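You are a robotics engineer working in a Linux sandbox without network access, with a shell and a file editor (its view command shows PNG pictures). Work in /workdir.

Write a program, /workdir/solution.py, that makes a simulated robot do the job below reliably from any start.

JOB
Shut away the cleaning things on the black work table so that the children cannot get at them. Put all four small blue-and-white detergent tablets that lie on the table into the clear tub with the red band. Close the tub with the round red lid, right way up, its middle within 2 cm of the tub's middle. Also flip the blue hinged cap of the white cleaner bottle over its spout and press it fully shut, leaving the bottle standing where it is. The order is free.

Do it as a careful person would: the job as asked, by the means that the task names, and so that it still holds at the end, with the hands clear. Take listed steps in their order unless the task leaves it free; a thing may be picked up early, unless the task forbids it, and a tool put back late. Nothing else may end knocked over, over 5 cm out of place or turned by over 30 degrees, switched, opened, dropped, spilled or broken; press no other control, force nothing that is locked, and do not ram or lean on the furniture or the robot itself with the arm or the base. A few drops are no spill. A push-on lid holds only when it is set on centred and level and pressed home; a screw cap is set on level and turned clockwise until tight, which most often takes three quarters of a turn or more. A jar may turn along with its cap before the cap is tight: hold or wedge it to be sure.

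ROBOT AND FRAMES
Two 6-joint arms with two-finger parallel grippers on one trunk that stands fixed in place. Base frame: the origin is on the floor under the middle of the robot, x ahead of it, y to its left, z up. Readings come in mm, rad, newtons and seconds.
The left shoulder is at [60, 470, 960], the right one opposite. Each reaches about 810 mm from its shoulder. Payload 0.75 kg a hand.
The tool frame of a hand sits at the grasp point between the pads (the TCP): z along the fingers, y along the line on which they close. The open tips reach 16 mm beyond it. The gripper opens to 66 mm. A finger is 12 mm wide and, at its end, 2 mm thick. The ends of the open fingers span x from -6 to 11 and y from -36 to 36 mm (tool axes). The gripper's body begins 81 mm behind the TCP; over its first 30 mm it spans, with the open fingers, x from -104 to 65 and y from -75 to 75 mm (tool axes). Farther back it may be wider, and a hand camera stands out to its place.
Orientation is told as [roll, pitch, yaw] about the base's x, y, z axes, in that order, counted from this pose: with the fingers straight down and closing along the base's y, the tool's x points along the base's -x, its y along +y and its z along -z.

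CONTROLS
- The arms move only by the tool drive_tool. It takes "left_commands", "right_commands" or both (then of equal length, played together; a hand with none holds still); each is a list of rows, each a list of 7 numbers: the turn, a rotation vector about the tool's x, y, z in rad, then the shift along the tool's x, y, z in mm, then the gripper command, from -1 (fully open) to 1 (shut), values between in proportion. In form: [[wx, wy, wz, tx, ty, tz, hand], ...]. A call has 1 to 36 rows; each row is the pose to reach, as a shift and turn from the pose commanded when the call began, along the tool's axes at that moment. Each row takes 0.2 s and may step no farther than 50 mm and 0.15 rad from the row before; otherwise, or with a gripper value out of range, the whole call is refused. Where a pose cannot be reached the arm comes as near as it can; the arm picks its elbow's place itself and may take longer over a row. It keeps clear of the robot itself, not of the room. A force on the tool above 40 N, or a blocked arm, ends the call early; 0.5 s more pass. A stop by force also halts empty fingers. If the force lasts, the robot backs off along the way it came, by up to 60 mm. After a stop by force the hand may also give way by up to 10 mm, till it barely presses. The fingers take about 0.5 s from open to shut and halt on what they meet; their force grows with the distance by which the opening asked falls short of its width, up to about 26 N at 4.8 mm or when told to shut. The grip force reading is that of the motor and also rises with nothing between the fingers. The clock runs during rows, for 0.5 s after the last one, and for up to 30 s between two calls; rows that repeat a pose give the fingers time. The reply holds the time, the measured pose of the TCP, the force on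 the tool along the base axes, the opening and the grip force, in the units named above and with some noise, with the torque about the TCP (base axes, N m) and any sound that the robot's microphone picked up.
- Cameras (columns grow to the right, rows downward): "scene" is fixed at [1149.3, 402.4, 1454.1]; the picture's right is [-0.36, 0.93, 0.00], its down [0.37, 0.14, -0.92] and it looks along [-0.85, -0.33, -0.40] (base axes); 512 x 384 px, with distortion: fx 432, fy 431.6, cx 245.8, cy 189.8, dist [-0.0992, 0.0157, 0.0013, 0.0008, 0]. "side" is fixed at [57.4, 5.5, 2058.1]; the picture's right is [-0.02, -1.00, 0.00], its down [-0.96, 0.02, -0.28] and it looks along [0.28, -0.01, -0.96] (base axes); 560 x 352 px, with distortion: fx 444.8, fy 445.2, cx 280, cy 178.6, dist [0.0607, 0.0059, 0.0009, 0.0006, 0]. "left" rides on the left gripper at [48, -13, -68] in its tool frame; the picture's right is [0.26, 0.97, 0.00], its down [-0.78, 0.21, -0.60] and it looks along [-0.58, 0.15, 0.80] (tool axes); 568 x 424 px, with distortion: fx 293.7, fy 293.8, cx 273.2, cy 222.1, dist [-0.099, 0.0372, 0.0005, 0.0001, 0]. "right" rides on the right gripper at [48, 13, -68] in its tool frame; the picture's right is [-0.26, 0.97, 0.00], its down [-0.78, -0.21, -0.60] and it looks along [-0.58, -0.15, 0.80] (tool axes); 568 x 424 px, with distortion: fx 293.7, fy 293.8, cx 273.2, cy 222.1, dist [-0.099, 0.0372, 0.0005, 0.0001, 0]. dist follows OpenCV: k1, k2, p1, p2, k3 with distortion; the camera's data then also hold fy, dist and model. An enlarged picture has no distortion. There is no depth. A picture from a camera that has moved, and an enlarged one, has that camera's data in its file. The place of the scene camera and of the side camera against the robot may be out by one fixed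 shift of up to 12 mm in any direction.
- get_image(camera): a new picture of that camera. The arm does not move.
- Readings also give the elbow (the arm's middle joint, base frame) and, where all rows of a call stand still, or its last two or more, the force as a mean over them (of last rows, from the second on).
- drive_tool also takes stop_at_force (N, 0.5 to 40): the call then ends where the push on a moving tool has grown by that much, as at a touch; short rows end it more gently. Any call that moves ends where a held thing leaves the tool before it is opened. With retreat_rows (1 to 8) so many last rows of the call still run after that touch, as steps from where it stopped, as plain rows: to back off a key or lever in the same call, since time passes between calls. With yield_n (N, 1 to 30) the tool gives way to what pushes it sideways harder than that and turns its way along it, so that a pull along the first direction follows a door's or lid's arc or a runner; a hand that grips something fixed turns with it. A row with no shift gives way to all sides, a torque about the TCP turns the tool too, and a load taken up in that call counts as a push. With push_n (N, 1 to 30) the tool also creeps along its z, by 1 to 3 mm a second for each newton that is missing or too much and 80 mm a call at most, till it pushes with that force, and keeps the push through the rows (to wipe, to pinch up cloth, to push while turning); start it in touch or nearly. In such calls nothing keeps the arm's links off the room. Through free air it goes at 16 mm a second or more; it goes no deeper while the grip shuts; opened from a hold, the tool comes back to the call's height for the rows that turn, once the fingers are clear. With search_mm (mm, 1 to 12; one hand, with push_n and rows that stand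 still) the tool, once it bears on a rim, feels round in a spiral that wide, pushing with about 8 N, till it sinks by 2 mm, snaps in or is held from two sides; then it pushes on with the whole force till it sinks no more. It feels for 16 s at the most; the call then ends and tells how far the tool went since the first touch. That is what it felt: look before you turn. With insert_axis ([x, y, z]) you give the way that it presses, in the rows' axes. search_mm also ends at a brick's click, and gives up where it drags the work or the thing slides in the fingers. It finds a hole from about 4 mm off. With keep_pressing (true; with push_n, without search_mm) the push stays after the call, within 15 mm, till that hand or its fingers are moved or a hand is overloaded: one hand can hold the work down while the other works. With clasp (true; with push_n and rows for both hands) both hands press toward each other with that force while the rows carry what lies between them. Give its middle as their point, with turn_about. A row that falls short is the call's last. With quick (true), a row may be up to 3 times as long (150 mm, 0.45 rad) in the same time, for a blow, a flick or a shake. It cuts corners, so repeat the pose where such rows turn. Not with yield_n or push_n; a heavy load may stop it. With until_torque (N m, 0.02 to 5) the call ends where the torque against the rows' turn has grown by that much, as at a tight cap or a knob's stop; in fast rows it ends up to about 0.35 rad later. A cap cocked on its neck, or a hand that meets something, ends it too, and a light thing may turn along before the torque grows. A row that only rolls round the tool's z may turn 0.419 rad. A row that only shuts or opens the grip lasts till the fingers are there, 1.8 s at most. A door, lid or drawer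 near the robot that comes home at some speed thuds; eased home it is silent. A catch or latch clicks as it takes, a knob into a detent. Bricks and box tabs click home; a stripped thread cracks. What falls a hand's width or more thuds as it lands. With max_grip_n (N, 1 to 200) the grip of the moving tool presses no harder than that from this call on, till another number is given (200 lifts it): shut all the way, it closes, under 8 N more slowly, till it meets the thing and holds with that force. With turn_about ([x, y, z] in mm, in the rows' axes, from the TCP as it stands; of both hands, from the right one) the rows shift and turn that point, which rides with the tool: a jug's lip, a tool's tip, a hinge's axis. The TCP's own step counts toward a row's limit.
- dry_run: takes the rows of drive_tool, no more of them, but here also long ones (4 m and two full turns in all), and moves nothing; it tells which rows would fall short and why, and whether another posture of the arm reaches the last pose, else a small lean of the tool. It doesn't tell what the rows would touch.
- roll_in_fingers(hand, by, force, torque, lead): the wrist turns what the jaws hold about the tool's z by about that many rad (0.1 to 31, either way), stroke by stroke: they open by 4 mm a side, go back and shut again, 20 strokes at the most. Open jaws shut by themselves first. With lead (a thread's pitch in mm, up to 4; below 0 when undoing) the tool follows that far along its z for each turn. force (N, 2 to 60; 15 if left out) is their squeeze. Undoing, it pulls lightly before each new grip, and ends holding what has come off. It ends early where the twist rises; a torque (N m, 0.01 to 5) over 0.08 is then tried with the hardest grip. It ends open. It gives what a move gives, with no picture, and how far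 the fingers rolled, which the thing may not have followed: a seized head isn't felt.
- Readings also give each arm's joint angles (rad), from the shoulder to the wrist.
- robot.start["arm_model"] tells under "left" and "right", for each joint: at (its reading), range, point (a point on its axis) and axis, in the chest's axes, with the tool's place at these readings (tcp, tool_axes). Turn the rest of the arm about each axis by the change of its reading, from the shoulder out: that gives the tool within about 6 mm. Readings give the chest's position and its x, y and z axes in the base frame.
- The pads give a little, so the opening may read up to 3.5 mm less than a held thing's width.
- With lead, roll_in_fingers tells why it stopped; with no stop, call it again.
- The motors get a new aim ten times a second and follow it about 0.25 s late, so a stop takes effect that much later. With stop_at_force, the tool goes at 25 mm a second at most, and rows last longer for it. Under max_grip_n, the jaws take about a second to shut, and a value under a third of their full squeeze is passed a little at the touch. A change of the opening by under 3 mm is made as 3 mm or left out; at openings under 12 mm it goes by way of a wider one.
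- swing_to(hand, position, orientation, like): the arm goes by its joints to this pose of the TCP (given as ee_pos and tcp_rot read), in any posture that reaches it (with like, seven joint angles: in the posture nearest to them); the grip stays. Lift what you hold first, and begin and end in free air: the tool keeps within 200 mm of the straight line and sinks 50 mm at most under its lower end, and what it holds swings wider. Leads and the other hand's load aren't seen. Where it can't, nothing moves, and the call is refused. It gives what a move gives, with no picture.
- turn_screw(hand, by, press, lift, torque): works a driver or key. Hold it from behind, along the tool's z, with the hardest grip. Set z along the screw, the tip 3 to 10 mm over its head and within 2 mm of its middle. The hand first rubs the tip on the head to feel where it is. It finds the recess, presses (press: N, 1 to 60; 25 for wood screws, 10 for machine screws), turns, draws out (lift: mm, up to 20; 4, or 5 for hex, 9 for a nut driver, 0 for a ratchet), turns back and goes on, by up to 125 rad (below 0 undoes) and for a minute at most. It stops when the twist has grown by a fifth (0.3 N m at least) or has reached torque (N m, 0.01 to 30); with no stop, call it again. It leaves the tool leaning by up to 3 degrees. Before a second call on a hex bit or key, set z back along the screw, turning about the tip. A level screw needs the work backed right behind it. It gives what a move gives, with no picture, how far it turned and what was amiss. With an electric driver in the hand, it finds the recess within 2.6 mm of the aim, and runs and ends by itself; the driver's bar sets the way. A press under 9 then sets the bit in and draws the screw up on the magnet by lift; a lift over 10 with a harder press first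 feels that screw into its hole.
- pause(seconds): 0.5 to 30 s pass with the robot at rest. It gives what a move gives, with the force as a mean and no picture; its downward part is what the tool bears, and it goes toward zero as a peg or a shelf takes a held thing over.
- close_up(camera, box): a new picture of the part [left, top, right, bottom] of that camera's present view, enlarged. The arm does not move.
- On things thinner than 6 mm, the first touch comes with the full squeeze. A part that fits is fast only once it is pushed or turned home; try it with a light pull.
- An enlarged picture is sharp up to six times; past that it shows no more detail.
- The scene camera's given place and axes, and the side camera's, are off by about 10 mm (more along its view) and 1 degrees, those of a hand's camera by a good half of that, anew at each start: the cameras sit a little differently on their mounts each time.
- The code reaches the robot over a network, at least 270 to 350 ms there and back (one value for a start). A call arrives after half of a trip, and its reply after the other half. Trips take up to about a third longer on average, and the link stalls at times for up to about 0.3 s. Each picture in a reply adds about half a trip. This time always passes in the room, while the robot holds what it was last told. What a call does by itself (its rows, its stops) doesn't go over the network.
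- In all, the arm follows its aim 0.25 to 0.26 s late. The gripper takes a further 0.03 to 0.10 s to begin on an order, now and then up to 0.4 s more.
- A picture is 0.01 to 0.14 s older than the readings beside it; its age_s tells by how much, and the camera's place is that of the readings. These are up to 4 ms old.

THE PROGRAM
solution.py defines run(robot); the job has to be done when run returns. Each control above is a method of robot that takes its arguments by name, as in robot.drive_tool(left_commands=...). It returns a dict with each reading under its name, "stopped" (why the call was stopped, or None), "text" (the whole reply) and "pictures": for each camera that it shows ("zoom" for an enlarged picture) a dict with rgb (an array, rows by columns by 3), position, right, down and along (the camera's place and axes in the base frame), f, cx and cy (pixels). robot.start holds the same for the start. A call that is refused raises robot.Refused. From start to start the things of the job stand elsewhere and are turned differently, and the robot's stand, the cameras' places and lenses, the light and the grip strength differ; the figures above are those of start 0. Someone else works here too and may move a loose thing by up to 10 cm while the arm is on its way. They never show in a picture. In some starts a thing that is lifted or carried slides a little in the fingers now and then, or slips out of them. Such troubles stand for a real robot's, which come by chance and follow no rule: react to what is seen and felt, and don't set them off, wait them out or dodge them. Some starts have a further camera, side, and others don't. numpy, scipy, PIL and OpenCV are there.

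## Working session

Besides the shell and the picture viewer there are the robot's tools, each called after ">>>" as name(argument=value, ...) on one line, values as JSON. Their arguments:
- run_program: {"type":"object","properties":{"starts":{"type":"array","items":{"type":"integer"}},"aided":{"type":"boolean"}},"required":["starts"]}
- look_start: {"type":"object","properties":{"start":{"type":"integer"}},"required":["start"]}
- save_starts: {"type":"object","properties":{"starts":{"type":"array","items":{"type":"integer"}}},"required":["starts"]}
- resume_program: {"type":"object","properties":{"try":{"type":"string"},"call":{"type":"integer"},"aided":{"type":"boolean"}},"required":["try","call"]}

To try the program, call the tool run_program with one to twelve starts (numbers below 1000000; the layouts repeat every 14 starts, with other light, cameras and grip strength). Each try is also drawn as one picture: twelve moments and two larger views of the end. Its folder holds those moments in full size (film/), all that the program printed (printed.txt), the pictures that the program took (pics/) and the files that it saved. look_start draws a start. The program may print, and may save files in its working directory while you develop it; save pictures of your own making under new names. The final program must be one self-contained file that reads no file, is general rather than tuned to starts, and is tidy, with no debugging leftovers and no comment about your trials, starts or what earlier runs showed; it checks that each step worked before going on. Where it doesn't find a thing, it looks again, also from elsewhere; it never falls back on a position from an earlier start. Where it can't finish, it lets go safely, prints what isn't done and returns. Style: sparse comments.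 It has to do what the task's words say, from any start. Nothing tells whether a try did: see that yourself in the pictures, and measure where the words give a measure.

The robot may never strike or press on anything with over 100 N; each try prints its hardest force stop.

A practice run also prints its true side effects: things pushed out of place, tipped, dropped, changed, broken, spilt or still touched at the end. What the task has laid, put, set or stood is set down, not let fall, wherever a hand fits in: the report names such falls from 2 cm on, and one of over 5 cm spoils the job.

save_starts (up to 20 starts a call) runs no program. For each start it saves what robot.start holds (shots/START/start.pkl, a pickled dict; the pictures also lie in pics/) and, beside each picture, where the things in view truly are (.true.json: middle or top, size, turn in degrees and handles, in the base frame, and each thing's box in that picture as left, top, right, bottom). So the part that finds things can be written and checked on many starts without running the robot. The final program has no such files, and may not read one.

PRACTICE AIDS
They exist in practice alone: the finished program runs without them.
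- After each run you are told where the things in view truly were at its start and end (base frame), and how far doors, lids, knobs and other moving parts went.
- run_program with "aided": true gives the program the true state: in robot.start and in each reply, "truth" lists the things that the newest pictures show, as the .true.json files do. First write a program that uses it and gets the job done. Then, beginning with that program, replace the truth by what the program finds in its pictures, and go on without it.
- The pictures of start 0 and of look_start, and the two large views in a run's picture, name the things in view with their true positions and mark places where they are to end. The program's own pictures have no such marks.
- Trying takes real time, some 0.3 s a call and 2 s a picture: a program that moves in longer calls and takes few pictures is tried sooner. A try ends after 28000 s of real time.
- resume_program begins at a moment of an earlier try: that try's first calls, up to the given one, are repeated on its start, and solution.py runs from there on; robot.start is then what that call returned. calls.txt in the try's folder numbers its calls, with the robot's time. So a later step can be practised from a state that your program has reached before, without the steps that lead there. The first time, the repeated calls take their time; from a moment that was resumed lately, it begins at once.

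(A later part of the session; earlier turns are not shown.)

```bash
cd /workdir; cat src/b_calib.py src/c_find.py
```

```text
# ---------------------------------------------------------------- pictures

class View:
    """A picture of a hand camera, placed through the calibration of its arm."""

    def __init__(self, arm, picture):
        self.arm, self.rgb, self.opening, self.maps = arm, picture["rgb"], arm.opening, None
        self.focal = np.array([picture["f"], picture.get("fy", picture["f"])])
        self.middle = np.array([picture["cx"], picture["cy"]])
        self.dist = np.array(picture.get("dist", np.zeros(5)), float)
        self.q = arm.q.copy()
        self.place()

    def place(self):
        self.eye, self.axes = self.arm.camera(self.q)

    def normalise(self, pixels):
        matrix = np.array([[self.focal[0], 0, self.middle[0]], [0, self.focal[1], self.middle[1]], [0, 0, 1]])
        return cv2.undistortPoints(np.float64(pixels).reshape(-1, 1, 2), matrix, self.dist).reshape(-1, 2)

    def project(self, points):
        """Pixels of the points; far outside the picture for those behind the camera."""
        local = (points - self.eye) @ self.axes
        depth = np.maximum(local[..., 2], 1e-3)
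        x, y = np.clip(local[..., 0] / depth, -3, 3), np.clip(local[..., 1] / depth, -3, 3)
        k1, k2, p1, p2 = self.dist[:4]
        r2 = np.minimum(x * x + y * y, 2.5)
        gain = 1 + r2 * (k1 + k2 * r2)
        u = x * gain + 2 * p1 * x * y + p2 * (r2 + 2 * x * x)
        v = y * gain + 2 * p2 * x * y + p1 * (r2 + 2 * y * y)
        return np.stack([u, v], -1) * self.focal + self.middle

    def prepare(self):
        """Colour maps of the picture, blanked where the hand's own fingers show."""
        height, width = self.rgb.shape[:2]
        grid = np.stack(np.meshgrid(np.arange(1.5, width, 4), np.arange(1.5, height, 4)), -1)
        tcp, axes = self.arm.pose(self.q)
        eye = (self.eye - tcp) @ axes
        rays = np.c_[self.normalise(grid), np.ones(grid.size // 2)] @ self.axes.T @ axes
        hidden = np.zeros(len(rays), bool)
        for flip in (-1, 1):
            faces = ConvexHull((FINGER + [0, self.opening / 2, 0]) * [1, flip, 1]).equations
            rate = rays @ faces[:, :3].T
            reach = (2 - faces[:, 3] - faces[:, :3] @ eye) / rate
            hidden |= np.where(rate < 0, reach, 0).max(1) < np.where(rate > 0, reach, np.inf).min(1)
        hidden = cv2.resize(np.uint8(hidden).reshape(grid.shape[:2]), (width, height)) > 0
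        rgb = cv2.GaussianBlur(np.float32(self.rgb) / 255, (0, 0), 0.7)
        plain = (np.ptp(rgb, axis=2) < 0.25 * rgb.max(2)) & (rgb.max(2) < 0.9) & (rgb.min(2) > 0.1)
        cast = np.median(rgb[plain] / rgb[plain].mean(1, keepdims=True), axis=0) if plain.any() else 1
        red, green, blue = np.moveaxis(rgb / cast, 2, 0)
        blueness = (blue - np.maximum(red, green)) / (blue + 0.15)
        self.maps = {"white": blue, "red": (red - np.maximum(green, blue)) / (red + 0.15), "warm": -blueness,
                     "blue": np.maximum(blueness, 0), "cool": (blue - red) / (blue + 0.15), "dark": -red}
        for image in self.maps.values():
            image[hidden] = np.nan

    def at(self, colour, pixels):
        """The colour map at the pixels; NaN where it shows nothing."""
        if self.maps is None:
            self.prepare()
        return ndimage.map_coordinates(self.maps[colour], [pixels[..., 1], pixels[..., 0]], order=1, cval=np.nan)

    def without(self, solid):
        """The same view, blanked where the convex solid shows."""
        view = copy.copy(self)
        view.prepare()
        for image in view.maps.values():
            cv2.fillConvexPoly(image, cv2.convexHull(np.int32(self.project(solid))), np.nan)
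        return view


# ---------------------------------------------------------------- calibration

SURVEY = np.array([
    (-0.24, -0.10, 1.19, 1.04, 1.93, 1.04), (0.19, 0.21, 0.66, 0.71, 1.90, 2.34),
    (-0.06, 0.04, 0.87, 0.38, 1.67, 2.87), (0.47, 0.38, 0.65, 0.88, 1.59, 2.36),
    (1.00, 0.14, 0.75, 0.12, 1.75, 2.42), (0.74, -0.19, 1.24, 0.17, 1.18, 2.00),
    (1.33, -0.40, 1.57, -1.20, 1.58, -1.53), (1.33, 0.10, 1.10, -1.19, 1.84, -2.51),
    (1.19, 0.37, 0.66, -0.85, 1.94, -2.33), (0.20, -0.26, 1.03, -0.14, 1.96, -1.67)])


def find_tracks(views):
    """Features seen in three or more views: (track, view, normalised place) of each sighting."""
    sift = cv2.SIFT_create(1500, contrastThreshold=0.015)
    places, marks = [], []
    for view in views:
        gray = np.uint8(255 * (cv2.cvtColor(view.rgb, cv2.COLOR_RGB2GRAY) / 255) ** 0.6)
        keys, mark = sift.detectAndCompute(gray, None)
        places.append(view.normalise([key.pt for key in keys]))
        marks.append(np.sqrt(mark / mark.sum(1, keepdims=True)))
    first = np.cumsum([0] + [len(p) for p in places])
    links = []
    for i, j in itertools.combinations(range(len(views)), 2):
        gap = 2 - 2 * marks[i] @ marks[j].T
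        best, second = np.partition(gap, 1, axis=1)[:, :2].T
        a = np.flatnonzero(best < 0.56 * second)
        b = gap[a].argmin(1)
        moved = np.linalg.norm(places[i][a] - places[j][b], axis=1) > 0.01
        a, b = a[moved], b[moved]
        if len(a) < 25:
            continue
        _, fits = cv2.findEssentialMat(places[i][a], places[j][b], np.eye(3), cv2.USAC_MAGSAC, 0.999, 0.0035)
        if fits is not None and np.count_nonzero(fits) >= 20:
            links.append(np.c_[first[i] + a, first[j] + b][fits.ravel() > 0])
    if not links:
        raise Failure("the hand cameras show too little to calibrate on")
    seen = np.c_[np.repeat(np.arange(len(views)), np.diff(first)), np.vstack(places)]
    seen, same = np.unique(seen, axis=0, return_inverse=True)
    links = same.ravel()[np.vstack(links)]
    graph = sparse.coo_matrix((np.ones(len(links)), links.T), (len(seen), len(seen)))
    track = csgraph.connected_components(graph, directed=False)[1]
    length = np.bincount(track)
    distinct = np.bincount(np.unique(np.c_[track, seen[:, 0]], axis=0)[:, 0].astype(int))
    keep = ((length >= 3) & (length == distinct))[track]
    return np.unique(track[keep], return_inverse=True)[1], seen[keep, 0].astype(int), seen[keep, 1:]


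def camera_slopes(arm, views):
    """How the turn and place of each view's camera change with the errors of its arm."""
    errors, slopes = arm.errors, []
    for change in np.diag(0.01 * arm.ERROR_SIZE):
        arm.set_errors(errors + change)
        moved = [arm.camera(view.q) for view in views]
        slopes.append([np.r_[rot_log(axes @ view.axes.T), eye - view.eye] * (view.arm is arm) * 100
                       for view, (eye, axes) in zip(views, moved)])
    arm.set_errors(errors)
    return np.reshape(slopes, (18, -1)).T


def calibrate(arms, views):
    """Bundle adjustment of the arms' errors. Returns the well-fixed feature points."""
    track, seen_by, place = find_tracks(views)
    count, size = track.max() + 1, 6 * len(views)
    anchor = np.unique(track, return_index=True)[1]
    anchor_eye = np.array([view.eye for view in views])[seen_by[anchor]]
    anchor_axes = np.array([view.axes for view in views])[seen_by[anchor]]
    # A point is a direction from its first view and a nearness, 1 at 400 mm.
    points = np.c_[place[anchor], np.ones(count)]
    play = np.tile(np.repeat([0.05 * DEG, 0.3], 3), len(views))
    state = np.zeros(36 + size)
    rows, columns = np.broadcast_arrays(6 * seen_by[:, None, None] + np.arange(6)[:, None],
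                                        3 * track[:, None, None] + np.arange(3))
    for step in range(36):
        if step % 6 == 0:
            slopes = np.hstack([camera_slopes(arm, views) for arm in arms] + [np.diag(play)])
        slack = (state[36:] * play).reshape(-1, 6)
        axes = (rot_exp(slack[:, :3]) @ [view.axes for view in views])[seen_by]
        eyes = (slack[:, 3:] + [view.eye for view in views])[seen_by]
        rays = np.einsum("nij,nj->ni", anchor_axes, np.c_[points[:, :2], np.ones(count)])
        base = (anchor_eye[track] - eyes) / 400
        ray = rays[track] + points[track, 2:] * base
        local = np.einsum("nji,nj->ni", axes, ray)
        depth = np.maximum(local[:, 2:], 0.05)
        miss = local[:, :2] / depth - place
        by_ray = (axes[:, :, :2] - axes[:, :, 2:] * (local[:, :2] / depth)[:, None]).transpose(0, 2, 1)
        by_ray /= depth[:, None]
        by_view = np.dstack([np.cross(by_ray, ray[:, None]), -by_ray * points[track, 2, None, None] / 400])
        by_point = by_ray @ np.dstack([anchor_axes[track, :, :2], base])
        weight = 1 / (max(0.0017, 0.1 * 0.75 ** step) ** 2 + (miss ** 2).sum(1))[:, None, None]
        view_t, point_t = weight * by_view.transpose(0, 2, 1), weight * by_point.transpose(0, 2, 1)
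        spread = np.linalg.inv(sum_by(track, point_t @ by_point, count) + 3 * np.eye(3))
        point_pull = sum_by(track, point_t @ miss[..., None], count)
        cross = view_t @ by_point
        coupled, reduced = (sparse.csr_matrix((m.ravel(), (rows.ravel(), columns.ravel())), (size, 3 * count))
                            for m in (cross, cross @ spread[track]))
        stiffness = linalg.block_diag(*sum_by(seen_by, view_t @ by_view, len(views))) - reduced @ coupled.T
        pull = sum_by(seen_by, view_t @ miss[..., None], len(views)).ravel() - reduced @ point_pull.ravel()
        change = -np.linalg.solve(slopes.T @ np.asarray(stiffness) @ slopes + np.eye(len(state)),
                                  slopes.T @ pull + state)
        state += change
        points -= (spread @ (point_pull + (coupled.T @ (slopes @ change)).reshape(-1, 3, 1)))[..., 0]
        for arm, errors in zip(arms, state[:36].reshape(2, 18)):
            arm.set_errors(errors * arm.ERROR_SIZE)
        for view in views:
            view.place()
    miss = np.linalg.norm(miss, axis=1)
    if np.median(miss) > 0.003:
        for arm in arms:
            arm.set_errors(np.zeros(18))
        raise Failure("the pictures of the hand cameras do not agree")
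    nearness = np.maximum(points[:, 2], 1e-3)
    sure = (sum_by(track, miss > 0.004, count) == 0) & (400 * np.sqrt(spread[:, 2, 2]) < 3 * nearness ** 2)
    return (anchor_eye + 400 * rays / nearness[:, None])[sure]


def level_table(arms, views, points):
    """Turn the arms' frames so that the table top is level; returns its height and the points."""
    eye = min(view.eye[2] for view in views)
    points = points[(points[:, 0] > 200) & (points[:, 0] < 750) & (points[:, 2] < eye - 100)]
    heights = np.arange(500.0, eye, 2)
    height = heights[(np.abs(points[:, 2] - heights[:, None]) < 4).sum(1).argmax()]
    middle = np.r_[np.median(points[:, :2], axis=0), 0]
    terms, plane = points - middle, np.array([0, 0, height])
    terms[:, 2] = 1
    for band in (6, 4, 3, 2, 1.5, 1.2, 1, 1):
        near = np.abs(terms @ plane - points[:, 2]) < band
        plane = np.linalg.lstsq(terms[near], points[near, 2], rcond=None)[0]
    middle[2] = plane[2]
    turn = rot_exp([-plane[1], plane[0], 0])
    for arm in arms:
        errors = arm.errors.copy()
        errors[6:9] = turn @ (arm.shoulder + errors[6:9] - middle) + middle - arm.shoulder
        errors[9:12] = rot_log(turn @ arm.base_rot)
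        arm.set_errors(errors)
    for view in views:
        view.place()
    return plane[2], (points - middle) @ turn.T + middle
# ---------------------------------------------------------------- finding things

TABLET = np.array([34.0, 23.0, 16.0])
TUB_RIM, TUB_FOOT, TUB_HEIGHT, TUB_BAND, TUB_FLOOR = 68.0, 59.5, 75.0, 56.0, 4.0
LID_RADIUS, LID_HEIGHT, LID_FLANGE = 83.0, 18.0, (5.0, 16.0)
CAP_RADIUS, CAP_HEIGHT, CAP_SKIRT, FLAP_DEPTH, FLAP_DOWN = 20.0, 205.0, 14.0, 9.0, 45 * DEG
MAP_STEP = 2.0

Tablet = namedtuple("Tablet", "foot yaw size quality")
Cap = namedtuple("Cap", "top yaw swing")


def ring(middle, radius, rise=0.0, count=48):
    return middle + radius * heading(np.arange(count) * 2 * np.pi / count) + rise * UP


def tablet_solid(foot, yaw, size):
    """The well-lit part of a tablet: all but its lowest 4 mm."""
    corners = np.array(list(itertools.product((-0.5, 0.5), repeat=3))) * (size - [0.5, 0.5, 4])
    return corners @ rot_z(yaw).T + foot + (size[2] / 2 + 2) * UP


def tub_solid(foot):
    return np.vstack([ring(foot, TUB_FOOT, 1), ring(foot, TUB_RIM, TUB_HEIGHT)])


def lid_solid(foot):
    return np.vstack([ring(foot, LID_RADIUS, rise) for rise in LID_FLANGE])


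def hinge(cap):
    return cap.top + CAP_RADIUS * heading(cap.yaw) + 2 * UP


def flap_frame(cap, swing):
    """The middle of the flap's outer face and the flap's axes."""
    axes = rot_z(cap.yaw) @ rot_y(swing)
    return hinge(cap) + axes @ [-CAP_RADIUS, 0, FLAP_DEPTH - 1.7], axes


def cap_solid(cap):
    face, axes = flap_frame(cap, cap.swing)
    return (np.vstack([ring(cap.top, CAP_RADIUS, rise) for rise in (0, -CAP_SKIRT)]),
            face + np.vstack([ring(0, CAP_RADIUS, rise) for rise in (0, -FLAP_DEPTH)]) @ axes.T)


def outline_edges(view, solids, colour, span):
    """Distances in mm from the outline of solids[0] to the picture's edges, and their slopes."""
    depth = (solids[0].mean(0) - view.eye) @ view.axes[:, 2]
    scale = view.focal[0] / max(depth, 30)
    pixels = view.project(solids)
    hull = cv2.convexHull(np.float32(pixels[0]), returnPoints=False)[:, 0]
    corners = pixels[:, hull]
    sides = np.roll(corners, -1, axis=1) - corners
    length = np.linalg.norm(sides[0], axis=1) + 1e-9
    along = np.interp(np.arange(0.5, 60) / 60 * length.sum(), np.r_[0, np.cumsum(length)], np.arange(len(hull) + 1))
    side = along.astype(int)
    spots = corners[:, side] + (along - side)[:, None] * sides[:, side]
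    outward = (sides[0] / length[:, None])[side, ::-1] * [1, -1]
    reach = max(2.0, span * scale)
    steps = np.arange(-reach - 1, reach + 1.01, 0.5)
    profile = view.at(colour, spots[0][:, None] + steps[:, None] * outward[:, None])
    drop = profile[:, :-4] - profile[:, 4:]
    shown = np.isfinite(drop).all(1) & (depth > 30)
    drop, steps = drop[shown], steps[2:-2]
    peak = drop.max(1, keepdims=True, initial=0)
    nearby = np.abs(steps - steps[(drop * (1 - 0.4 * np.abs(steps) / reach)).argmax(1), None]) <= 1
    weight = np.maximum(drop - 0.5 * peak, 1e-6) * nearby
    offset = np.where(peak[:, 0] > 0.08, (weight * steps).sum(1) / weight.sum(1), np.nan)
    slope = ((spots[1:] - spots[0]) * outward).sum(2).T[shown]
    return offset / scale, slope / scale, np.full(len(offset), max(0.5, 0.7 / scale))


def fit_outline(views, solid, guess, colour, spans=(6, 4, 3, 2, 2), freedom=20.0):
    """Fit the convex part(s) solid(*state) to the pictures.

    Returns the state, the share of the visible outline that lies on an edge, and
    how many whole outlines were visible.
    """
    state = np.array(guess, float)
    for span in spans:
        shapes = [solid(*trial) for trial in state + np.vstack([np.zeros(len(state)), 0.01 * np.eye(len(state))])]
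        parts = zip(*shapes) if isinstance(shapes[0], tuple) else [shapes]
        found = [outline_edges(view, np.array(part), colour, span) for part in parts for view in views]
        offset, slope, noise = (np.concatenate(column) for column in zip(*found))
        edge = np.isfinite(offset)
        if edge.sum() < 12:
            return state, 0.0, len(offset) / 60
        miss, slope, change = offset[edge], 100 * slope[edge], np.zeros(len(state))
        for tolerance in np.geomspace(span, 0.5, 5):
            weight = 1 / (tolerance ** 2 + noise[edge] ** 2 + (miss - slope @ change) ** 2)
            hold = np.broadcast_to(10 / np.square(freedom), state.shape)
            change = np.linalg.solve(slope.T * weight @ slope + np.diag(hold),
                                     slope.T * weight @ miss + hold * (guess - state))
        state += change
    return state, np.sum(np.abs(miss - slope @ change) < 2 * noise[edge]) / len(offset), len(offset) / 60


def quantile(layers, share):
    """A quantile across the layers, leaving out what they don't show."""
    stack = np.sort(layers, axis=0)
    rank = (share * (np.isfinite(stack).sum(0) - 1)).astype(int)
    return np.take_along_axis(stack, rank[None], 0)[0]


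def colour_at(views, colour, points, share=0.5):
    return quantile([view.at(colour, view.project(points)) for view in views], share)


def level_grid(area, height, step=MAP_STEP):
    xs, ys = (np.arange(low, high, step) for low, high in zip(*area))
    return np.stack(np.meshgrid(xs, ys, height, indexing="ij"), -1)[:, :, 0]


def area_round(spot, radius):
    return spot[:2] - radius, spot[:2] + radius


def ring_mean(image, inner, outer):
    """Mean of a map between two radii round each cell; NaN where too little is seen."""
    half = np.arange(-int(outer / MAP_STEP), int(outer / MAP_STEP) + 1) * MAP_STEP
    radius = np.hypot(*np.meshgrid(half, half))
    kernel = np.float32((radius >= inner) & (radius <= outer))
    total, seen = (cv2.filter2D(np.float32(layer), -1, kernel / kernel.sum(), borderType=cv2.BORDER_CONSTANT)
                   for layer in (np.nan_to_num(image), np.isfinite(image)))
    return np.where(seen > 0.35, total / np.maximum(seen, 0.01), np.nan)


def peaks(grid, score, least, apart, count):
    score = np.nan_to_num(score)
    top = (score == ndimage.maximum_filter(score, 2 * int(apart / MAP_STEP) + 1)) & (score > least)
    return grid[top][np.argsort(-score[top])[:count]]


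def fit_tablet(views, foot, yaw):
    """A tablet close to this place, flat or on its side; its quality is the outline's support."""
    fits = [(*fit_outline(views, lambda x, y, arc: tablet_solid(np.array([x, y, foot[2]]), arc / 20, size),
                          (*foot[:2], 20 * yaw), "white", (5, 3, 2)), size) for size in (TABLET, TABLET[[0, 2, 1]])]
    (x, y, arc), support, seen, size = max(fits, key=lambda fit: fit[1])
    return Tablet(np.array([x, y, foot[2]]), arc / 20, size, support * (seen > 0.6))


def find_tablets(views, area, level, on_red=False):
    """The tablets that lie at this level, the surest first."""
    grid = level_grid(area, level + 12)
    white = colour_at(views, "white", grid, 0.3)
    rim = np.array([(12, 7, 0), (12, -7, 0), (-12, 7, 0), (-12, -7, 0), (14, 0, 0), (-14, 0, 0)])
    yaws = np.arange(0, np.pi, 10 * DEG)
    turned = np.array([np.vstack([rim, rim[:4] * [0.4, 2.1, 1]]) @ rot_z(yaw).T for yaw in yaws])
    tablets = []
    for spot in peaks(grid, ring_mean(white, 0, 10) - ring_mean(white, 22, 28), 0.15, 16, 16):
        probe = np.nan_to_num(colour_at(views, "white", spot + turned, 0.3))
        yaw = yaws[(probe[:, :6].mean(1) - probe[:, 6:].mean(1)).argmax()]
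        foot, yaw, size, support = fit_tablet(views, np.r_[spot[:2], level], yaw)
        border = np.clip(ring(0, 30), -size / 2, size / 2)
        top, around = (foot + size[2] * UP + offsets @ rot_z(yaw).T
                       for offsets in (0.6 * border, border + ring(0, 9, -size[2] / 2)))
        bright = np.nan_to_num(colour_at(views, "white", top)).mean()
        tint = np.nan_to_num(colour_at(views, "red", top)).mean()
        bare = colour_at(views, "white", around, 0.3) < 0.75 * bright
        bare &= (colour_at(views, "red", around) > 0.15) == on_red
        quality = support + bare.mean()
        if quality > (1.1 if on_red else 1.45) and tint < 0.06 and all(flat_dist(foot, t.foot) > 14 for t in tablets):
            tablets.append(Tablet(foot, yaw, size, quality))
    return sorted(tablets, key=lambda tablet: -tablet.quality)


def find_packed(view, tub, known):
    """The tablets on the floor of the tub, apart from the known ones."""
    floor = tub[2] + TUB_FLOOR
    grid = level_grid(area_round(tub, TUB_FOOT), floor + TABLET[2] / 2)
    pixels = view.project(grid)
    cool = np.where(flat_dist(grid, tub) < TUB_FOOT - 5, view.at("cool", pixels), np.nan)
    if np.isnan(cool).all():
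        return []
    marked = np.pad(cool > np.nanpercentile(cool, 25) + 0.04, 5)
    marked = ndimage.binary_fill_holes(ndimage.binary_closing(marked, iterations=4))[5:-5, 5:-5]
    for foot, yaw, size, _ in known:
        corners = view.project(tablet_solid(foot - 4 * UP, yaw, size + [6, 6, 5]))
        sides = ConvexHull(corners, qhull_options="QJ").equations
        marked &= (pixels @ sides[:, :2].T + sides[:, 2]).max(-1) > 0
    labels, count = ndimage.label(ndimage.binary_opening(marked, iterations=2))
    blobs = [grid[labels == label + 1, :2] for label in range(count)]
    return [Tablet(np.r_[cells.mean(0), floor], azimuth(np.linalg.eigh(np.cov(cells.T))[1][:, 1]), TABLET, 1.0)
            for cells in blobs if len(cells) * MAP_STEP ** 2 > 0.45 * TABLET[0] * TABLET[1]]


def fit_round(views, solid, colour, spot, play=0.1):
    """Fit a round thing close to the spot; play is how freely its rim may rise and dip."""
    def placed(x, y, z, a, b):
        return solid(np.zeros(3)) @ rot_exp([a / 80, b / 80, 0]).T + [x, y, z]

    state, support, seen = fit_outline(views, placed, (*spot, 0, 0), colour, (12, 7, 4, 3, 2),
                                       np.array([20, 20, 2 + play, play, play]))
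    return state[:3], support * (abs(state[2] - spot[2]) < 10 + 2 * play), seen


def fit_standing(views, solid, colour, spots, least, play=0.1):
    """The foot of the round thing that fits best close to one of the spots, or None."""
    best = None
    for spot in spots:
        place, support, seen = fit_round(views, solid, colour, spot, play)
        if support > least and seen > 0.15:
            least, best = support, np.r_[place[:2], spot[2]]
    return best


def find_tub(views, area, level):
    """The middle of the tub's foot, or None."""
    grid = level_grid(area, level, 2 * MAP_STEP)
    bands = []
    for view in views:
        facing = np.arctan2(*(view.eye - grid)[..., 1::-1].transpose(2, 0, 1))
        wall = grid + (TUB_RIM - 3) * heading(facing + np.linspace(-1, 1, 5)[:, None, None])
        band, below, within = (view.at("red", view.project(points)) for points in (
            wall + TUB_BAND * UP, 0.9 * wall + 0.1 * grid, 0.2 * wall + 0.8 * grid + TUB_HEIGHT * UP))
        bright = view.at("white", view.project(grid + 40 * UP))
        bands.append(np.minimum((band - np.abs(below) - np.abs(within)).mean(0), bright))
    return fit_standing(views, tub_solid, "white", peaks(grid, quantile(bands, 0.7), 0.05, 8, 4), 0.5)


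def find_again(views, solid, colour, spot, least, play=0.1, radius=112):
    """The foot of a round thing at the spot or, less readily, near it; or None."""
    starts = level_grid(area_round(spot, radius), spot[2], 16.0).reshape(-1, 3)
    best = None
    for start in sorted(starts[flat_dist(starts, spot) <= radius], key=lambda start: flat_dist(start, spot)):
        place, support, seen = fit_round(views, solid, colour, start, play)
        merit = support - 0.001 * flat_dist(place, spot) / np.clip(seen, 0.01, 1)
        if merit > least:
            least, best = merit, np.r_[place[:2], spot[2]]
        if merit > 0.7:
            break
    NOTE("   again", colour, None if best is None else best - spot, least)
    return best


def find_lid(views, area, level, play=0.1):
    """The middle of the underside of the lid if it is at this level, or None."""
    grid = level_grid(area, level + 14)
    red = colour_at(views, "red", grid)
    spots = peaks(grid, ring_mean(red, 55, 80) - ring_mean(red, 87, 100), 0.1, 40, 4)
    return fit_standing(views, lid_solid, "red", spots - 14 * UP, 0.55, play)


def find_bottle(views, area, level):
    """A first estimate of the cleaner's cap, taken to be open; or None."""
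    grid = level_grid(area, level + CAP_HEIGHT - 10)
    blue = colour_at(views, "blue", grid, 0.4)
    yaws = np.arange(0, 2 * np.pi, 5 * DEG)
    best, cap = 0.2, None
    for spot in peaks(grid, ring_mean(blue, 0, 18) - ring_mean(blue, 24, 34), 0.12, 16, 5):
        foot = np.r_[spot[:2], level]
        body = np.nan_to_num(colour_at(views, "white", ring(foot, 14, 8), 0.3)).mean()
        flaps = np.array([ring(spot + 38 * heading(yaw), 12, 20, 12) for yaw in yaws])
        flap = np.nan_to_num(colour_at(views, "blue", flaps, 0.4)).mean(1)
        if body + flap.max() > best:
            best = body + flap.max()
            cap = Cap(foot + CAP_HEIGHT * UP, azimuth(np.maximum(flap - 0.6 * flap.max(), 0) @ heading(yaws)), 150 * DEG)
    return cap


def fit_cap(views, guess):
    """The cap and its flap close to the guess, or None."""
    best, cap = 0.55, None
    for first in (150, 110, 70, 35, 8):
        def solid(x, y, z, yaw, swing):
            parts = cap_solid(Cap(np.array([x, y, z]), yaw / 40, swing / 40))
            return parts if first > 20 else np.vstack(parts)

        state, support, seen = fit_outline(views, solid, (*guess.top, 40 * guess.yaw, 40 * first * DEG), "blue",
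                                           (9, 6, 4, 3, 2, 2), np.array([20, 20, 3, 10 if first > 45 else 0.3, 40]))
        if support > best and seen > 0.6:
            best, cap = support, Cap(state[:3], state[3] / 40, state[4] / 40)
    return cap


def find_clutter(views, area, level):
    """What else stands on the table: the top and the map of each layer of its visual hull."""
    layers, solid = [], True
    for height, top in ((8, 32), (60, 90)):
        grid = level_grid(area, level + height, 2 * MAP_STEP)
        seen = [view.project(grid) for view in views]
        showy = [np.maximum(view.at("white", at) - 0.55, view.at("warm", at) - 0.2) for view, at in zip(views, seen)]
        solid = solid & ndimage.binary_opening((quantile(showy, 0.15) > 0) & (np.isfinite(showy).sum(0) > 2))
        layers.append((level + top, grid, solid))
    return layers


def find_edge(views, points, level):
    """The table's near edge: a point on it and its level normal, pointing onto the table."""
    on_top = points[np.abs(points[:, 2] - level) < 1.5]
    nearest = np.percentile(on_top[:, 0], 2)
    grid = level_grid(((nearest - 120, -250), (nearest + 25, 450)), level, 1.0)[:, ::5]
    shades = np.array([view.at("white", view.project(grid)) for view in views])
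    step = np.abs(np.log((shades[:, 4:] + 0.1) / (shades[:, :-4] + 0.1)))
    step, grid = np.minimum(np.nan_to_num(quantile(step, 0.5)), 0.3), grid[2:-2]
    rows, columns = np.indices(step.shape)
    slants = np.tan(np.arange(-6, 6.01, 0.1) * DEG)
    middle = grid[0, :, 1].mean()
    score = np.array([ndimage.map_coordinates(step, [rows + slant * (grid[..., 1] - middle), columns], order=1).mean(1)
                      for slant in slants])
    best, row = np.unravel_index(score.argmax(), score.shape)
    return np.array([grid[row, 0, 0], middle, level]), heading(-np.arctan(slants[best]))
```

```bash
cd /workdir; cat src/d_plan.py src/e_cap.py
```

```text
# ---------------------------------------------------------------- keeping clear

STAND_TOP, TABLET_COUNT = 845.0, 4
DRAWN_IN = np.array([0.0, -0.3, 1.25, 0.0, 1.95, 0.0])
SIGHT = np.array([0.03, -0.3, 0.953])


def upright(arm, q):
    """Whether the posture keeps away from the singular ones."""
    wrist = arm.chain(q)[0][1]
    return np.hypot(wrist[0], wrist[1]) > 130 and abs(q[4]) > 0.3 and abs(q[3]) < 2.7


def drawn_in(q, share):
    return q + share * (DRAWN_IN - q) * [0, 1, 1, 0, 1, 0]


def box_points(low, high, step):
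    """Points on the faces of a box."""
    axes = [np.linspace(a, b, int(np.ceil((b - a) / step)) + 1) for a, b in zip(low, high)]
    grid = np.stack(np.meshgrid(*axes), -1).reshape(-1, 3)
    return grid[((grid == low) | (grid == high)).any(1)]


def finger_points():
    levels = []
    for z in (16, 10, 3, -5, -13, -21, -28, -35, -43, -50, -58):
        low, high = ([np.interp(-z, -corners[:, 2], corners[:, k]) for k in (0, 1)]
                     for corners in (FINGER[0::4], FINGER[3::4]))
        levels += [(x, y, z) for x in np.linspace(low[0], high[0], 3) for y in (low[1], high[1])]
    return np.array(levels)


FINGER_POINTS = finger_points()
BODY_POINTS = np.vstack([box_points((-21, -75, -100), (21, 75, -72), 15),
                         box_points((-108, -26, -137), (-55, 26, -94), 18),
                         box_points((28, -32, -100), (68, 32, -62), 16)])


def hand_points(opening):
    finger = FINGER_POINTS + [0, opening / 2, 0]
    return np.vstack([finger, finger * [1, -1, 1], BODY_POINTS])


class Block:
    """An upright prism over a rectangle grown by a radius, or just its wall."""

    def __init__(self, foot, height, radius, half=(0, 0), yaw=0.0, wall=None):
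        self.foot, self.top, self.radius, self.half, self.wall = foot, foot[2] + height, radius, half, wall
        self.axes = rot_z(yaw)[:, :2]

    def beside(self, points):
        outside = np.maximum(np.abs((points - self.foot) @ self.axes) - self.half, 0)
        distance = np.hypot(outside[..., 0], outside[..., 1]) - self.radius
        return distance if self.wall is None else np.abs(distance) - self.wall


class Patch:
    """An upright prism over the marked cells of a map."""

    def __init__(self, top, grid, marked):
        self.top, self.origin, self.step = top, grid[0, 0, :2], grid[1, 0, 0] - grid[0, 0, 0]
        self.distance = np.pad(ndimage.distance_transform_edt(~marked) * self.step, 1, constant_values=1e3)

    def beside(self, points):
        cell = np.rint((points[..., :2] - self.origin) / self.step).astype(int) + 1
        return self.distance[tuple(np.moveaxis(np.clip(cell, 0, np.subtract(self.distance.shape, 1)), -1, 0))]


def tablet_block(tablet):
    return Block(tablet.foot, tablet.size[2], 0, tablet.size[:2] / 2, tablet.yaw)


def clearance(obstacles, points, radii=0.0):
    """The least gap between the points (last but one axis) and the obstacles."""
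    gaps = [(np.maximum(thing.beside(points), points[..., 2] - thing.top) - radii).min(-1) for thing in obstacles]
    return np.min(gaps, axis=0)


def lift_needed(obstacles, points, margin):
    """How far the points (last but one axis) must be raised to keep the margin."""
    return np.max([np.where(thing.beside(points) < margin, thing.top + margin - points[..., 2], -np.inf).max(-1)
                   for thing in obstacles], axis=0)


def arm_spheres(arm, q):
    """A coarse shape of the whole arm: middles and radii. The first ten are the links."""
    (elbow, wrist, tcp), axes = arm.skeleton(q)
    side = arm.opening / 2
    hand = [(0, 45, -86), (0, -45, -86), (-80, 0, -115), (50, 0, -80), (0, side + 12, -42), (0, -side - 12, -42),
            (0, side + 4, -4), (0, -side - 4, -4)]
    middles = np.vstack([np.linspace(elbow, wrist, 7), tcp + np.outer((-180, -155, -130), axes[:, 2]),
                         tcp + hand @ axes.T, np.linspace(arm.shoulder, elbow, 5)])
    return middles, np.repeat([38, 38, 44, 34, 33, 20, 48], [10, 2, 1, 1, 2, 2, 5])


class Workplace:
    """Both arms and all that is known about the table."""

    AREA = np.array([150.0, -500.0]), np.array([780.0, 620.0])

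    def __init__(self, robot):
        self.arms = self.left, self.right = Arm(robot, "left"), Arm(robot, "right")
        self.left.other, self.right.other = self.right, self.left
        self.level = self.edge = self.inward = self.tub = self.lid = self.cap = None
        self.tablets, self.packed, self.clutter = [], [], []
        self.placed, self.snapped = 0, False
        self.asides = itertools.cycle((0.0, 0.1, -0.06, 0.2))

    def put_back(self, arm):
        """Set what the arm holds down where it was taken from."""
        hold = arm.held
        if hold:
            with contextlib.suppress(Failure):
                self.park(arm.other)
                arm.follow(self.route(arm, hold.way_down[0]) or hold.way_down[:1])
                arm.follow(hold.way_down, free=False, step=10.0)
            arm.release(hold.jaws)
            arm.back_out(hold.way_out)

    def rest(self):
        for arm in self.arms:
            self.put_back(arm)
        for arm in self.arms:
            self.park(arm)

    def tour(self):
        """Pictures of the whole table from both hands, from other places than the last time."""
        self.rest()
        views, aside = [], next(self.asides)
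        for arm in self.arms:
            arm.set_grip(FULL_OPEN)
            for q in SURVEY - [aside, 0, 0, 0, 0, 0]:
                if not arm.follow([q], rest=2):
                    raise Failure("the %s arm was stopped while looking round" % arm.side)
                views.append(arm.look())
            arm.follow([PARKED])
        return views

    def look_round(self):
        """Find all things afresh; the first time, also calibrate the arms and find the table."""
        views = self.tour()
        if self.edge is None:
            points = calibrate(self.arms, views)
            self.level, points = level_table(self.arms, views, points)
            self.edge, self.inward = find_edge(views, points, self.level)
        self.lid = find_lid(views, self.AREA, self.level)
        if self.lid is None:
            self.lid = find_lid(views, self.AREA, self.level + TUB_HEIGHT, 3)
        tub = find_tub(views, self.AREA, self.level)
        if tub is None and self.lid is not None and self.lid[2] > self.level + 1:
            tub = find_again(views, tub_solid, "white", self.lid - TUB_HEIGHT * UP, 0.15, radius=64)
        if tub is not None:
            self.shift_tub(tub)
        cap = find_bottle(views, self.AREA, self.level)
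        if cap is not None and (self.cap is None or flat_dist(cap.top, self.cap.top) > 8):
            self.cap = cap if self.cap is None or self.cap.swing > FLAP_DOWN else self.cap._replace(top=cap.top)
        tablets = find_tablets(views, self.AREA, self.level)
        if self.lid is not None:
            tablets += find_tablets(views, area_round(self.lid, LID_RADIUS + 30), self.lid[2] + LID_HEIGHT, True)
        self.tablets = tablets[:TABLET_COUNT - self.placed]
        known = [block for blocks in self.things().values() for block in blocks]
        self.clutter = []
        for top, grid, solid in find_clutter(views, ((150, -700), (900, 800)), self.level):
            solid = solid & (self.inset(grid) > 10)
            for block in known:
                solid &= block.beside(grid) > 12 + 0.4 * (block.top - self.level)
            if solid.any():
                self.clutter.append(Patch(top, grid, solid))

    def shift_tub(self, foot):
        self.packed = [tablet._replace(foot=tablet.foot + foot - self.tub) for tablet in self.packed]
        self.tub = foot

    def check_tub(self, arm):
        """Measure the tub's place again from above it; returns the picture and how far the place was off."""
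        before, views = self.tub, [arm.look()]
        foot = find_again(views, tub_solid, "white", before, 0.55)
        if foot is None:
            views = self.look_at(arm, before + 40 * UP, 260, ignore=("tub",), size=70)
            foot = find_again(views, tub_solid, "white", before, 0.55)
        if foot is None:
            raise Failure("the tub is not where it was")
        self.shift_tub(foot)
        return views[0], flat_dist(foot, before)

    def inset(self, spots):
        """How far in from the table's near edge."""
        return (spots - self.edge) @ self.inward

    def things(self, without=None):
        things = {"tablets": [tablet_block(tablet) for tablet in self.tablets if tablet is not without]}
        if self.tub is not None:
            things["tub"] = [Block(self.tub, TUB_HEIGHT, TUB_RIM)]
        if self.lid is not None:
            things["lid"] = [Block(self.lid, LID_HEIGHT + 2, LID_RADIUS)]
        if self.cap is not None:
            foot = np.r_[self.cap.top[:2], self.level]
            things["bottle"] = [Block(foot, CAP_HEIGHT - 25, 23, (0, 18), self.cap.yaw)]
            reach, rise = (18, 45) if self.cap.swing > FLAP_DOWN else (0, 25)
            things["cap"] = [Block(foot + reach * heading(self.cap.yaw), CAP_HEIGHT + rise, 24, (reach, 0), self.cap.yaw)]
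        return things

    def inside(self):
        """The tub's wall and what lies in it."""
        return [Block(self.tub, TUB_HEIGHT, TUB_RIM - 1.5, wall=3), Block(self.tub, 30, TUB_FOOT + 3, wall=5),
                *map(tablet_block, self.packed)]

    def obstacles(self, *left_out, without=None):
        things = self.things(without)
        things["table"] = [Block(self.edge + 1000 * self.inward, 0, 0, (1000, 2000), azimuth(self.inward))]
        things["stand"] = [Block(np.zeros(3), STAND_TOP, 1e4), Block(np.zeros(3), 2000, 50)]
        things["clutter"] = self.clutter
        return [block for name, blocks in things.items() if name not in left_out for block in blocks]

    def gap(self, arm, q, obstacles, opening=None):
        """The least gap between the arm, with its load, and the obstacles or the other arm."""
        tcp, axes = arm.pose(q)
        hand = hand_points(arm.opening if opening is None else opening)
        hand = tcp + np.vstack([hand, arm.load]) @ axes.T
        (mine, radii), (theirs, their_radii) = arm_spheres(arm, q), arm_spheres(arm.other, arm.other.q)
        apart = np.linalg.norm(mine[:, None] - theirs, axis=2) - radii[:, None] - their_radii
        base = Block(arm.shoulder, 40, 60)
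        return min(clearance([*obstacles, base], np.vstack([mine[:10], hand]), np.r_[radii[:10], np.zeros(len(hand))]),
                   apart.min())

    def route(self, arm, goal, margin=22):
        """Joint waypoints to the goal, by way of drawn-in postures if need be; or None."""
        obstacles, start = self.obstacles(), arm.q
        need = min(margin, *(self.gap(arm, q, obstacles) - 1 for q in (start, goal)))

        def free(a, b):
            steps = np.linspace(a, b, int(np.abs((b - a) * [3, 3, 2, 1, 1.2, 0.6]).max() / 0.1) + 2)
            return all(self.gap(arm, q, obstacles) > need for q in steps[1:])

        shares = (0, 0.12, 0.25, 0.45, 0.7, 1)
        outs = [s for s in shares if free(start, drawn_in(start, s))]
        ins = [s for s in shares if free(drawn_in(goal, s), goal)]
        for a, b in sorted(itertools.product(outs, ins), key=lambda pair: sum(pair) + max(pair)):
            if free(drawn_in(start, a), drawn_in(goal, b)):
                return [drawn_in(start, a)] * (a > 0) + [drawn_in(goal, b)] * (b > 0) + [goal]
        return None

    def move(self, arm, goal):
        route = self.route(arm, goal)
        if route is None:
            raise Failure("the %s arm has no free way" % arm.side)
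        if not arm.follow(route, rest=1):
            raise Failure("the %s arm was stopped on its way" % arm.side)

    def park(self, arm):
        if np.abs(arm.q - PARKED).max() > 0.1:
            route = None if self.edge is None else self.route(arm, PARKED)
            arm.follow(route or [drawn_in(arm.q, 1), PARKED])

    def viewpoints(self, arm, target, distance, screens, size):
        """Postures that look at the target: the joints, the line of sight and what it lacks."""
        tcp, axes = arm.pose()
        eye, frame = arm.camera(arm.q)
        lens, sight = (eye - tcp) @ axes - TIP, axes.T @ frame @ SIGHT
        spheres, radii = arm_spheres(arm.other, arm.other.q)
        shares = np.linspace(0.2, 1, 20)
        cone = size * (1 - shares) + 10
        for turn, tilt, roll in itertools.product(range(-75, 76, 25), range(0, 106, 15), range(-165, 180, 30)):
            axes = hand_rot(azimuth(target - arm.shoulder) + turn * DEG, tilt * DEG, roll * DEG)
            ray = axes @ sight
            for stretch in (1, 1.3, 1.6):
                q = arm.solve(target - stretch * distance * ray - axes @ lens, axes, slack=2)
                if q is not None and upright(arm, q):
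                    line = target - np.outer(shares * stretch * distance, ray)
                    beside = np.linalg.norm(line[:, None] - spheres, axis=2) - radii - cone[:, None]
                    hidden = max(0, -min(clearance(screens, line, cone), beside.min())) / size
                    yield q, ray, 5 * hidden + 4 * (stretch - 1)

    def look_at(self, arm, target, distance, directions=(-UP,), ignore=(), size=20):
        """One picture of the target per direction, seen along it as nearly and as freely as the arm can."""
        if not arm.held:
            arm.set_grip(FULL_OPEN)
        screens = self.obstacles("table", "clutter", "tablets", *ignore)
        options, obstacles = list(self.viewpoints(arm, target, distance, screens, size)), self.obstacles()
        views, rays = [], []
        for direction in directions:
            def cost(option):
                q, ray, lack = option
                return (0.25 * np.abs(q - arm.q).sum() + 3 * np.linalg.norm(ray - direction / np.linalg.norm(direction))
                        + sum(3 * max(0, 0.4 - np.linalg.norm(ray - used)) / 0.4 for used in rays) + lack)

            for q, ray, _ in sorted(options, key=cost):
                if self.gap(arm, q, obstacles) > 25 and self.route(arm, q):
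                    self.move(arm, q)
                    views.append(arm.look())
                    rays.append(ray)
                    break
        if not views:
            raise Failure("the %s arm has no place to look from" % arm.side)
        return views
# ---------------------------------------------------------------- the cleaner's cap

STIFFNESS = np.array([160.0, 160.0, 160.0, 55.0, 55.0, 55.0]) * 1000


def nose_points():
    """The surface of the shut fingers near their end, counted from the point between the tips."""
    end, root = FINGER[:4], FINGER[4:8]
    rims = [corners[[1, 3, 3, 1]] * [[1, 1, 1], [1, 1, 1], [1, -1, 1], [1, -1, 1]] for corners in (end, root)]
    rims = [np.linspace(rim, np.roll(rim, 1, axis=0), 8).reshape(-1, 3) for rim in rims]
    return np.linspace(*rims, 35).reshape(-1, 3) - TIP


NOSE = nose_points()


def flap_touch(cap, swing, axes, beyond=6.0):
    """Where the shut fingertips are when they just touch the flap's outer face."""
    face, frame = flap_frame(cap, swing)
    local = NOSE @ axes.T @ frame - [beyond, 0, 0]
    depth = local[np.hypot(local[:, 0], local[:, 1]) < CAP_RADIUS, 2].min()
    return face + frame @ [-beyond, 0, -depth]


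def plan_flip(work, last=14 * DEG):
    """An arm and its joint path that carries the flap over with the side of the fingers."""
    cap, obstacles = work.cap, work.obstacles("cap")
    swings = np.linspace(cap.swing, last, int((cap.swing - last) / (7 * DEG)) + 2)
    for turn, roll, arm in itertools.product(range(100, 45, -10), (0, 30, -30, 150, -150, 90, -90), work.arms):
        az = cap.yaw + turn * DEG * np.sign(cap.top[1] - arm.shoulder[1])
        frames = [hand_rot(az, np.interp(swing / DEG, (20, 120), (70, 95)) * DEG, roll * DEG) for swing in swings]
        poses = [(flap_touch(cap, swing, axes), axes) for swing, axes in zip(swings, frames)]
        (first, axes), (final, end) = poses[0], poses[-1]
        first = first + 9 * flap_frame(cap, cap.swing)[1][:, 2]
        start = arm.solve(first - 75 * axes[:, 2], axes)
        path = arm.trace(start, [(first, axes), *poses, (final + 45 * UP - 25 * end[:, 2], end)], 6.0)
        if path and all(work.gap(arm, q, obstacles, 0) > 6 for q in path[::3]):
            return arm, path
    raise Failure("no arm can get under the flap")


def plan_press(work, beyond=7.0):
    """An arm and its joint path down onto the flap, with the fingers as upright as can be."""
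    cap, obstacles = work.cap, work.obstacles("cap")
    for tilt, roll, arm in itertools.product(range(15, 66, 5), (90, -90, 0), work.arms):
        axes = hand_rot(azimuth(cap.top - arm.shoulder), tilt * DEG, roll * DEG)
        touch = flap_touch(cap, 0.0, axes, beyond)
        path = arm.trace(arm.solve(touch + 45 * UP, axes), [(touch + 10 * UP, axes), (touch, axes)], 5.0)
        if path and all(work.gap(arm, q, obstacles, 0) > 6 for q in path[::3]):
            return arm, path
    raise Failure("no arm can get on top of the flap")


def yielding(arm, q, force):
    """How far the joints give way under a force on the fingertips."""
    slopes = np.array([arm.tip(q + 1e-4 * unit) - arm.tip(q) for unit in np.eye(6)]) * 1e4
    return slopes @ force / STIFFNESS


def measure_cap(work, arm):
    side = np.sign(work.cap.top[1] - arm.shoulder[1])
    middle = work.cap.top + 10 * (1 - np.cos(work.cap.swing)) * heading(work.cap.yaw)
    directions = np.array([(1, 0.3 * side, -0.5), (0, side, -0.2)])
    views = work.look_at(arm, middle, 185, directions, ignore=("cap", "bottle"))
    cap = fit_cap(views, work.cap)
    if cap is None:
        raise Failure("the cap is not where it was")
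    work.cap = cap
    NOTE("cap", cap.top, cap.yaw / DEG, cap.swing / DEG)


def check_cap(work, arm):
    """Make sure that the bottle has stayed, as far as the hand's camera shows it."""
    cap, view = work.cap, arm.look()
    fits = [fit_outline([view], lambda *top: cap_solid(cap._replace(top=np.array(top))), cap.top, colour,
                        (9, 6, 4, 2), np.array([20, 20, 3])) for colour in ("blue", "dark")]
    top, support, seen = max(fits, key=lambda fit: fit[1])
    NOTE("ready", top - cap.top, support, seen)
    if seen > 0.5 and (support < 0.35 or flat_dist(top, cap.top) > 7):
        raise Failure("the bottle is not where it was")


def ready_at_cap(work, arm, q):
    work.park(arm.other)
    arm.set_grip(0, max_grip_n=200)
    work.move(arm, q)
    arm.settle()
    check_cap(work, arm)


def flip_flap(work):
    arm, path = plan_flip(work)
    ready_at_cap(work, arm, path[0])
    try:
        arm.approach(path[:11], 5)
        check_cap(work, arm)
        if not arm.follow(path[11:], free=False):
            raise Failure("the flap did not go over")
    except Failure:
        arm.back_out(path)
        raise
    work.cap = work.cap._replace(swing=0.0)
    return arm


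def press_flap(work):
    """Press the flap harder and harder until it clicks, keeping the fingertips from wandering."""
    arm, path = plan_press(work)
    ready_at_cap(work, arm, path[0])
    clicks, touch, axes, wander = arm.clicks, arm.tip(path[-1]), arm.pose(path[-1])[1], np.zeros(3)
    arm.follow(path[1:3])
    arm.settle(1.0)
    arm.follow(path[3:], free=False)
    for force in (2, 4, 6, 8, 10, 13, 16, 20, 24):
        off = arm.tip() - touch
        NOTE("  press", force, off, arm.force, arm.clicks)
        wander += 0.6 * off * [1, 1, 0]
        q = arm.solve(touch - wander, axes, slack=0.2)
        if arm.clicks > clicks or np.linalg.norm(off) > 9 or q is None:
            break
        if not arm.follow([q + yielding(arm, q, -force * UP)], free=False, retries=0):
            arm.follow([q], free=False, step=10.0)
    arm.back_out(path)
    work.snapped |= arm.clicks > clicks
    return arm


def shut_cap(work):
    if work.cap is None:
        raise Failure("the cleaner was not found")
    measure_cap(work, min(work.arms, key=lambda arm: flat_dist(work.cap.top, arm.shoulder)))
    if work.cap.swing > FLAP_DOWN:
        measure_cap(work, flip_flap(work))
    if work.cap.swing > FLAP_DOWN:
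        raise Failure("the flap is still up")
    measure_cap(work, press_flap(work))
    if work.cap.swing > (12 if work.snapped else 2.5) * DEG:
        raise Failure("the cap has not snapped shut")
```

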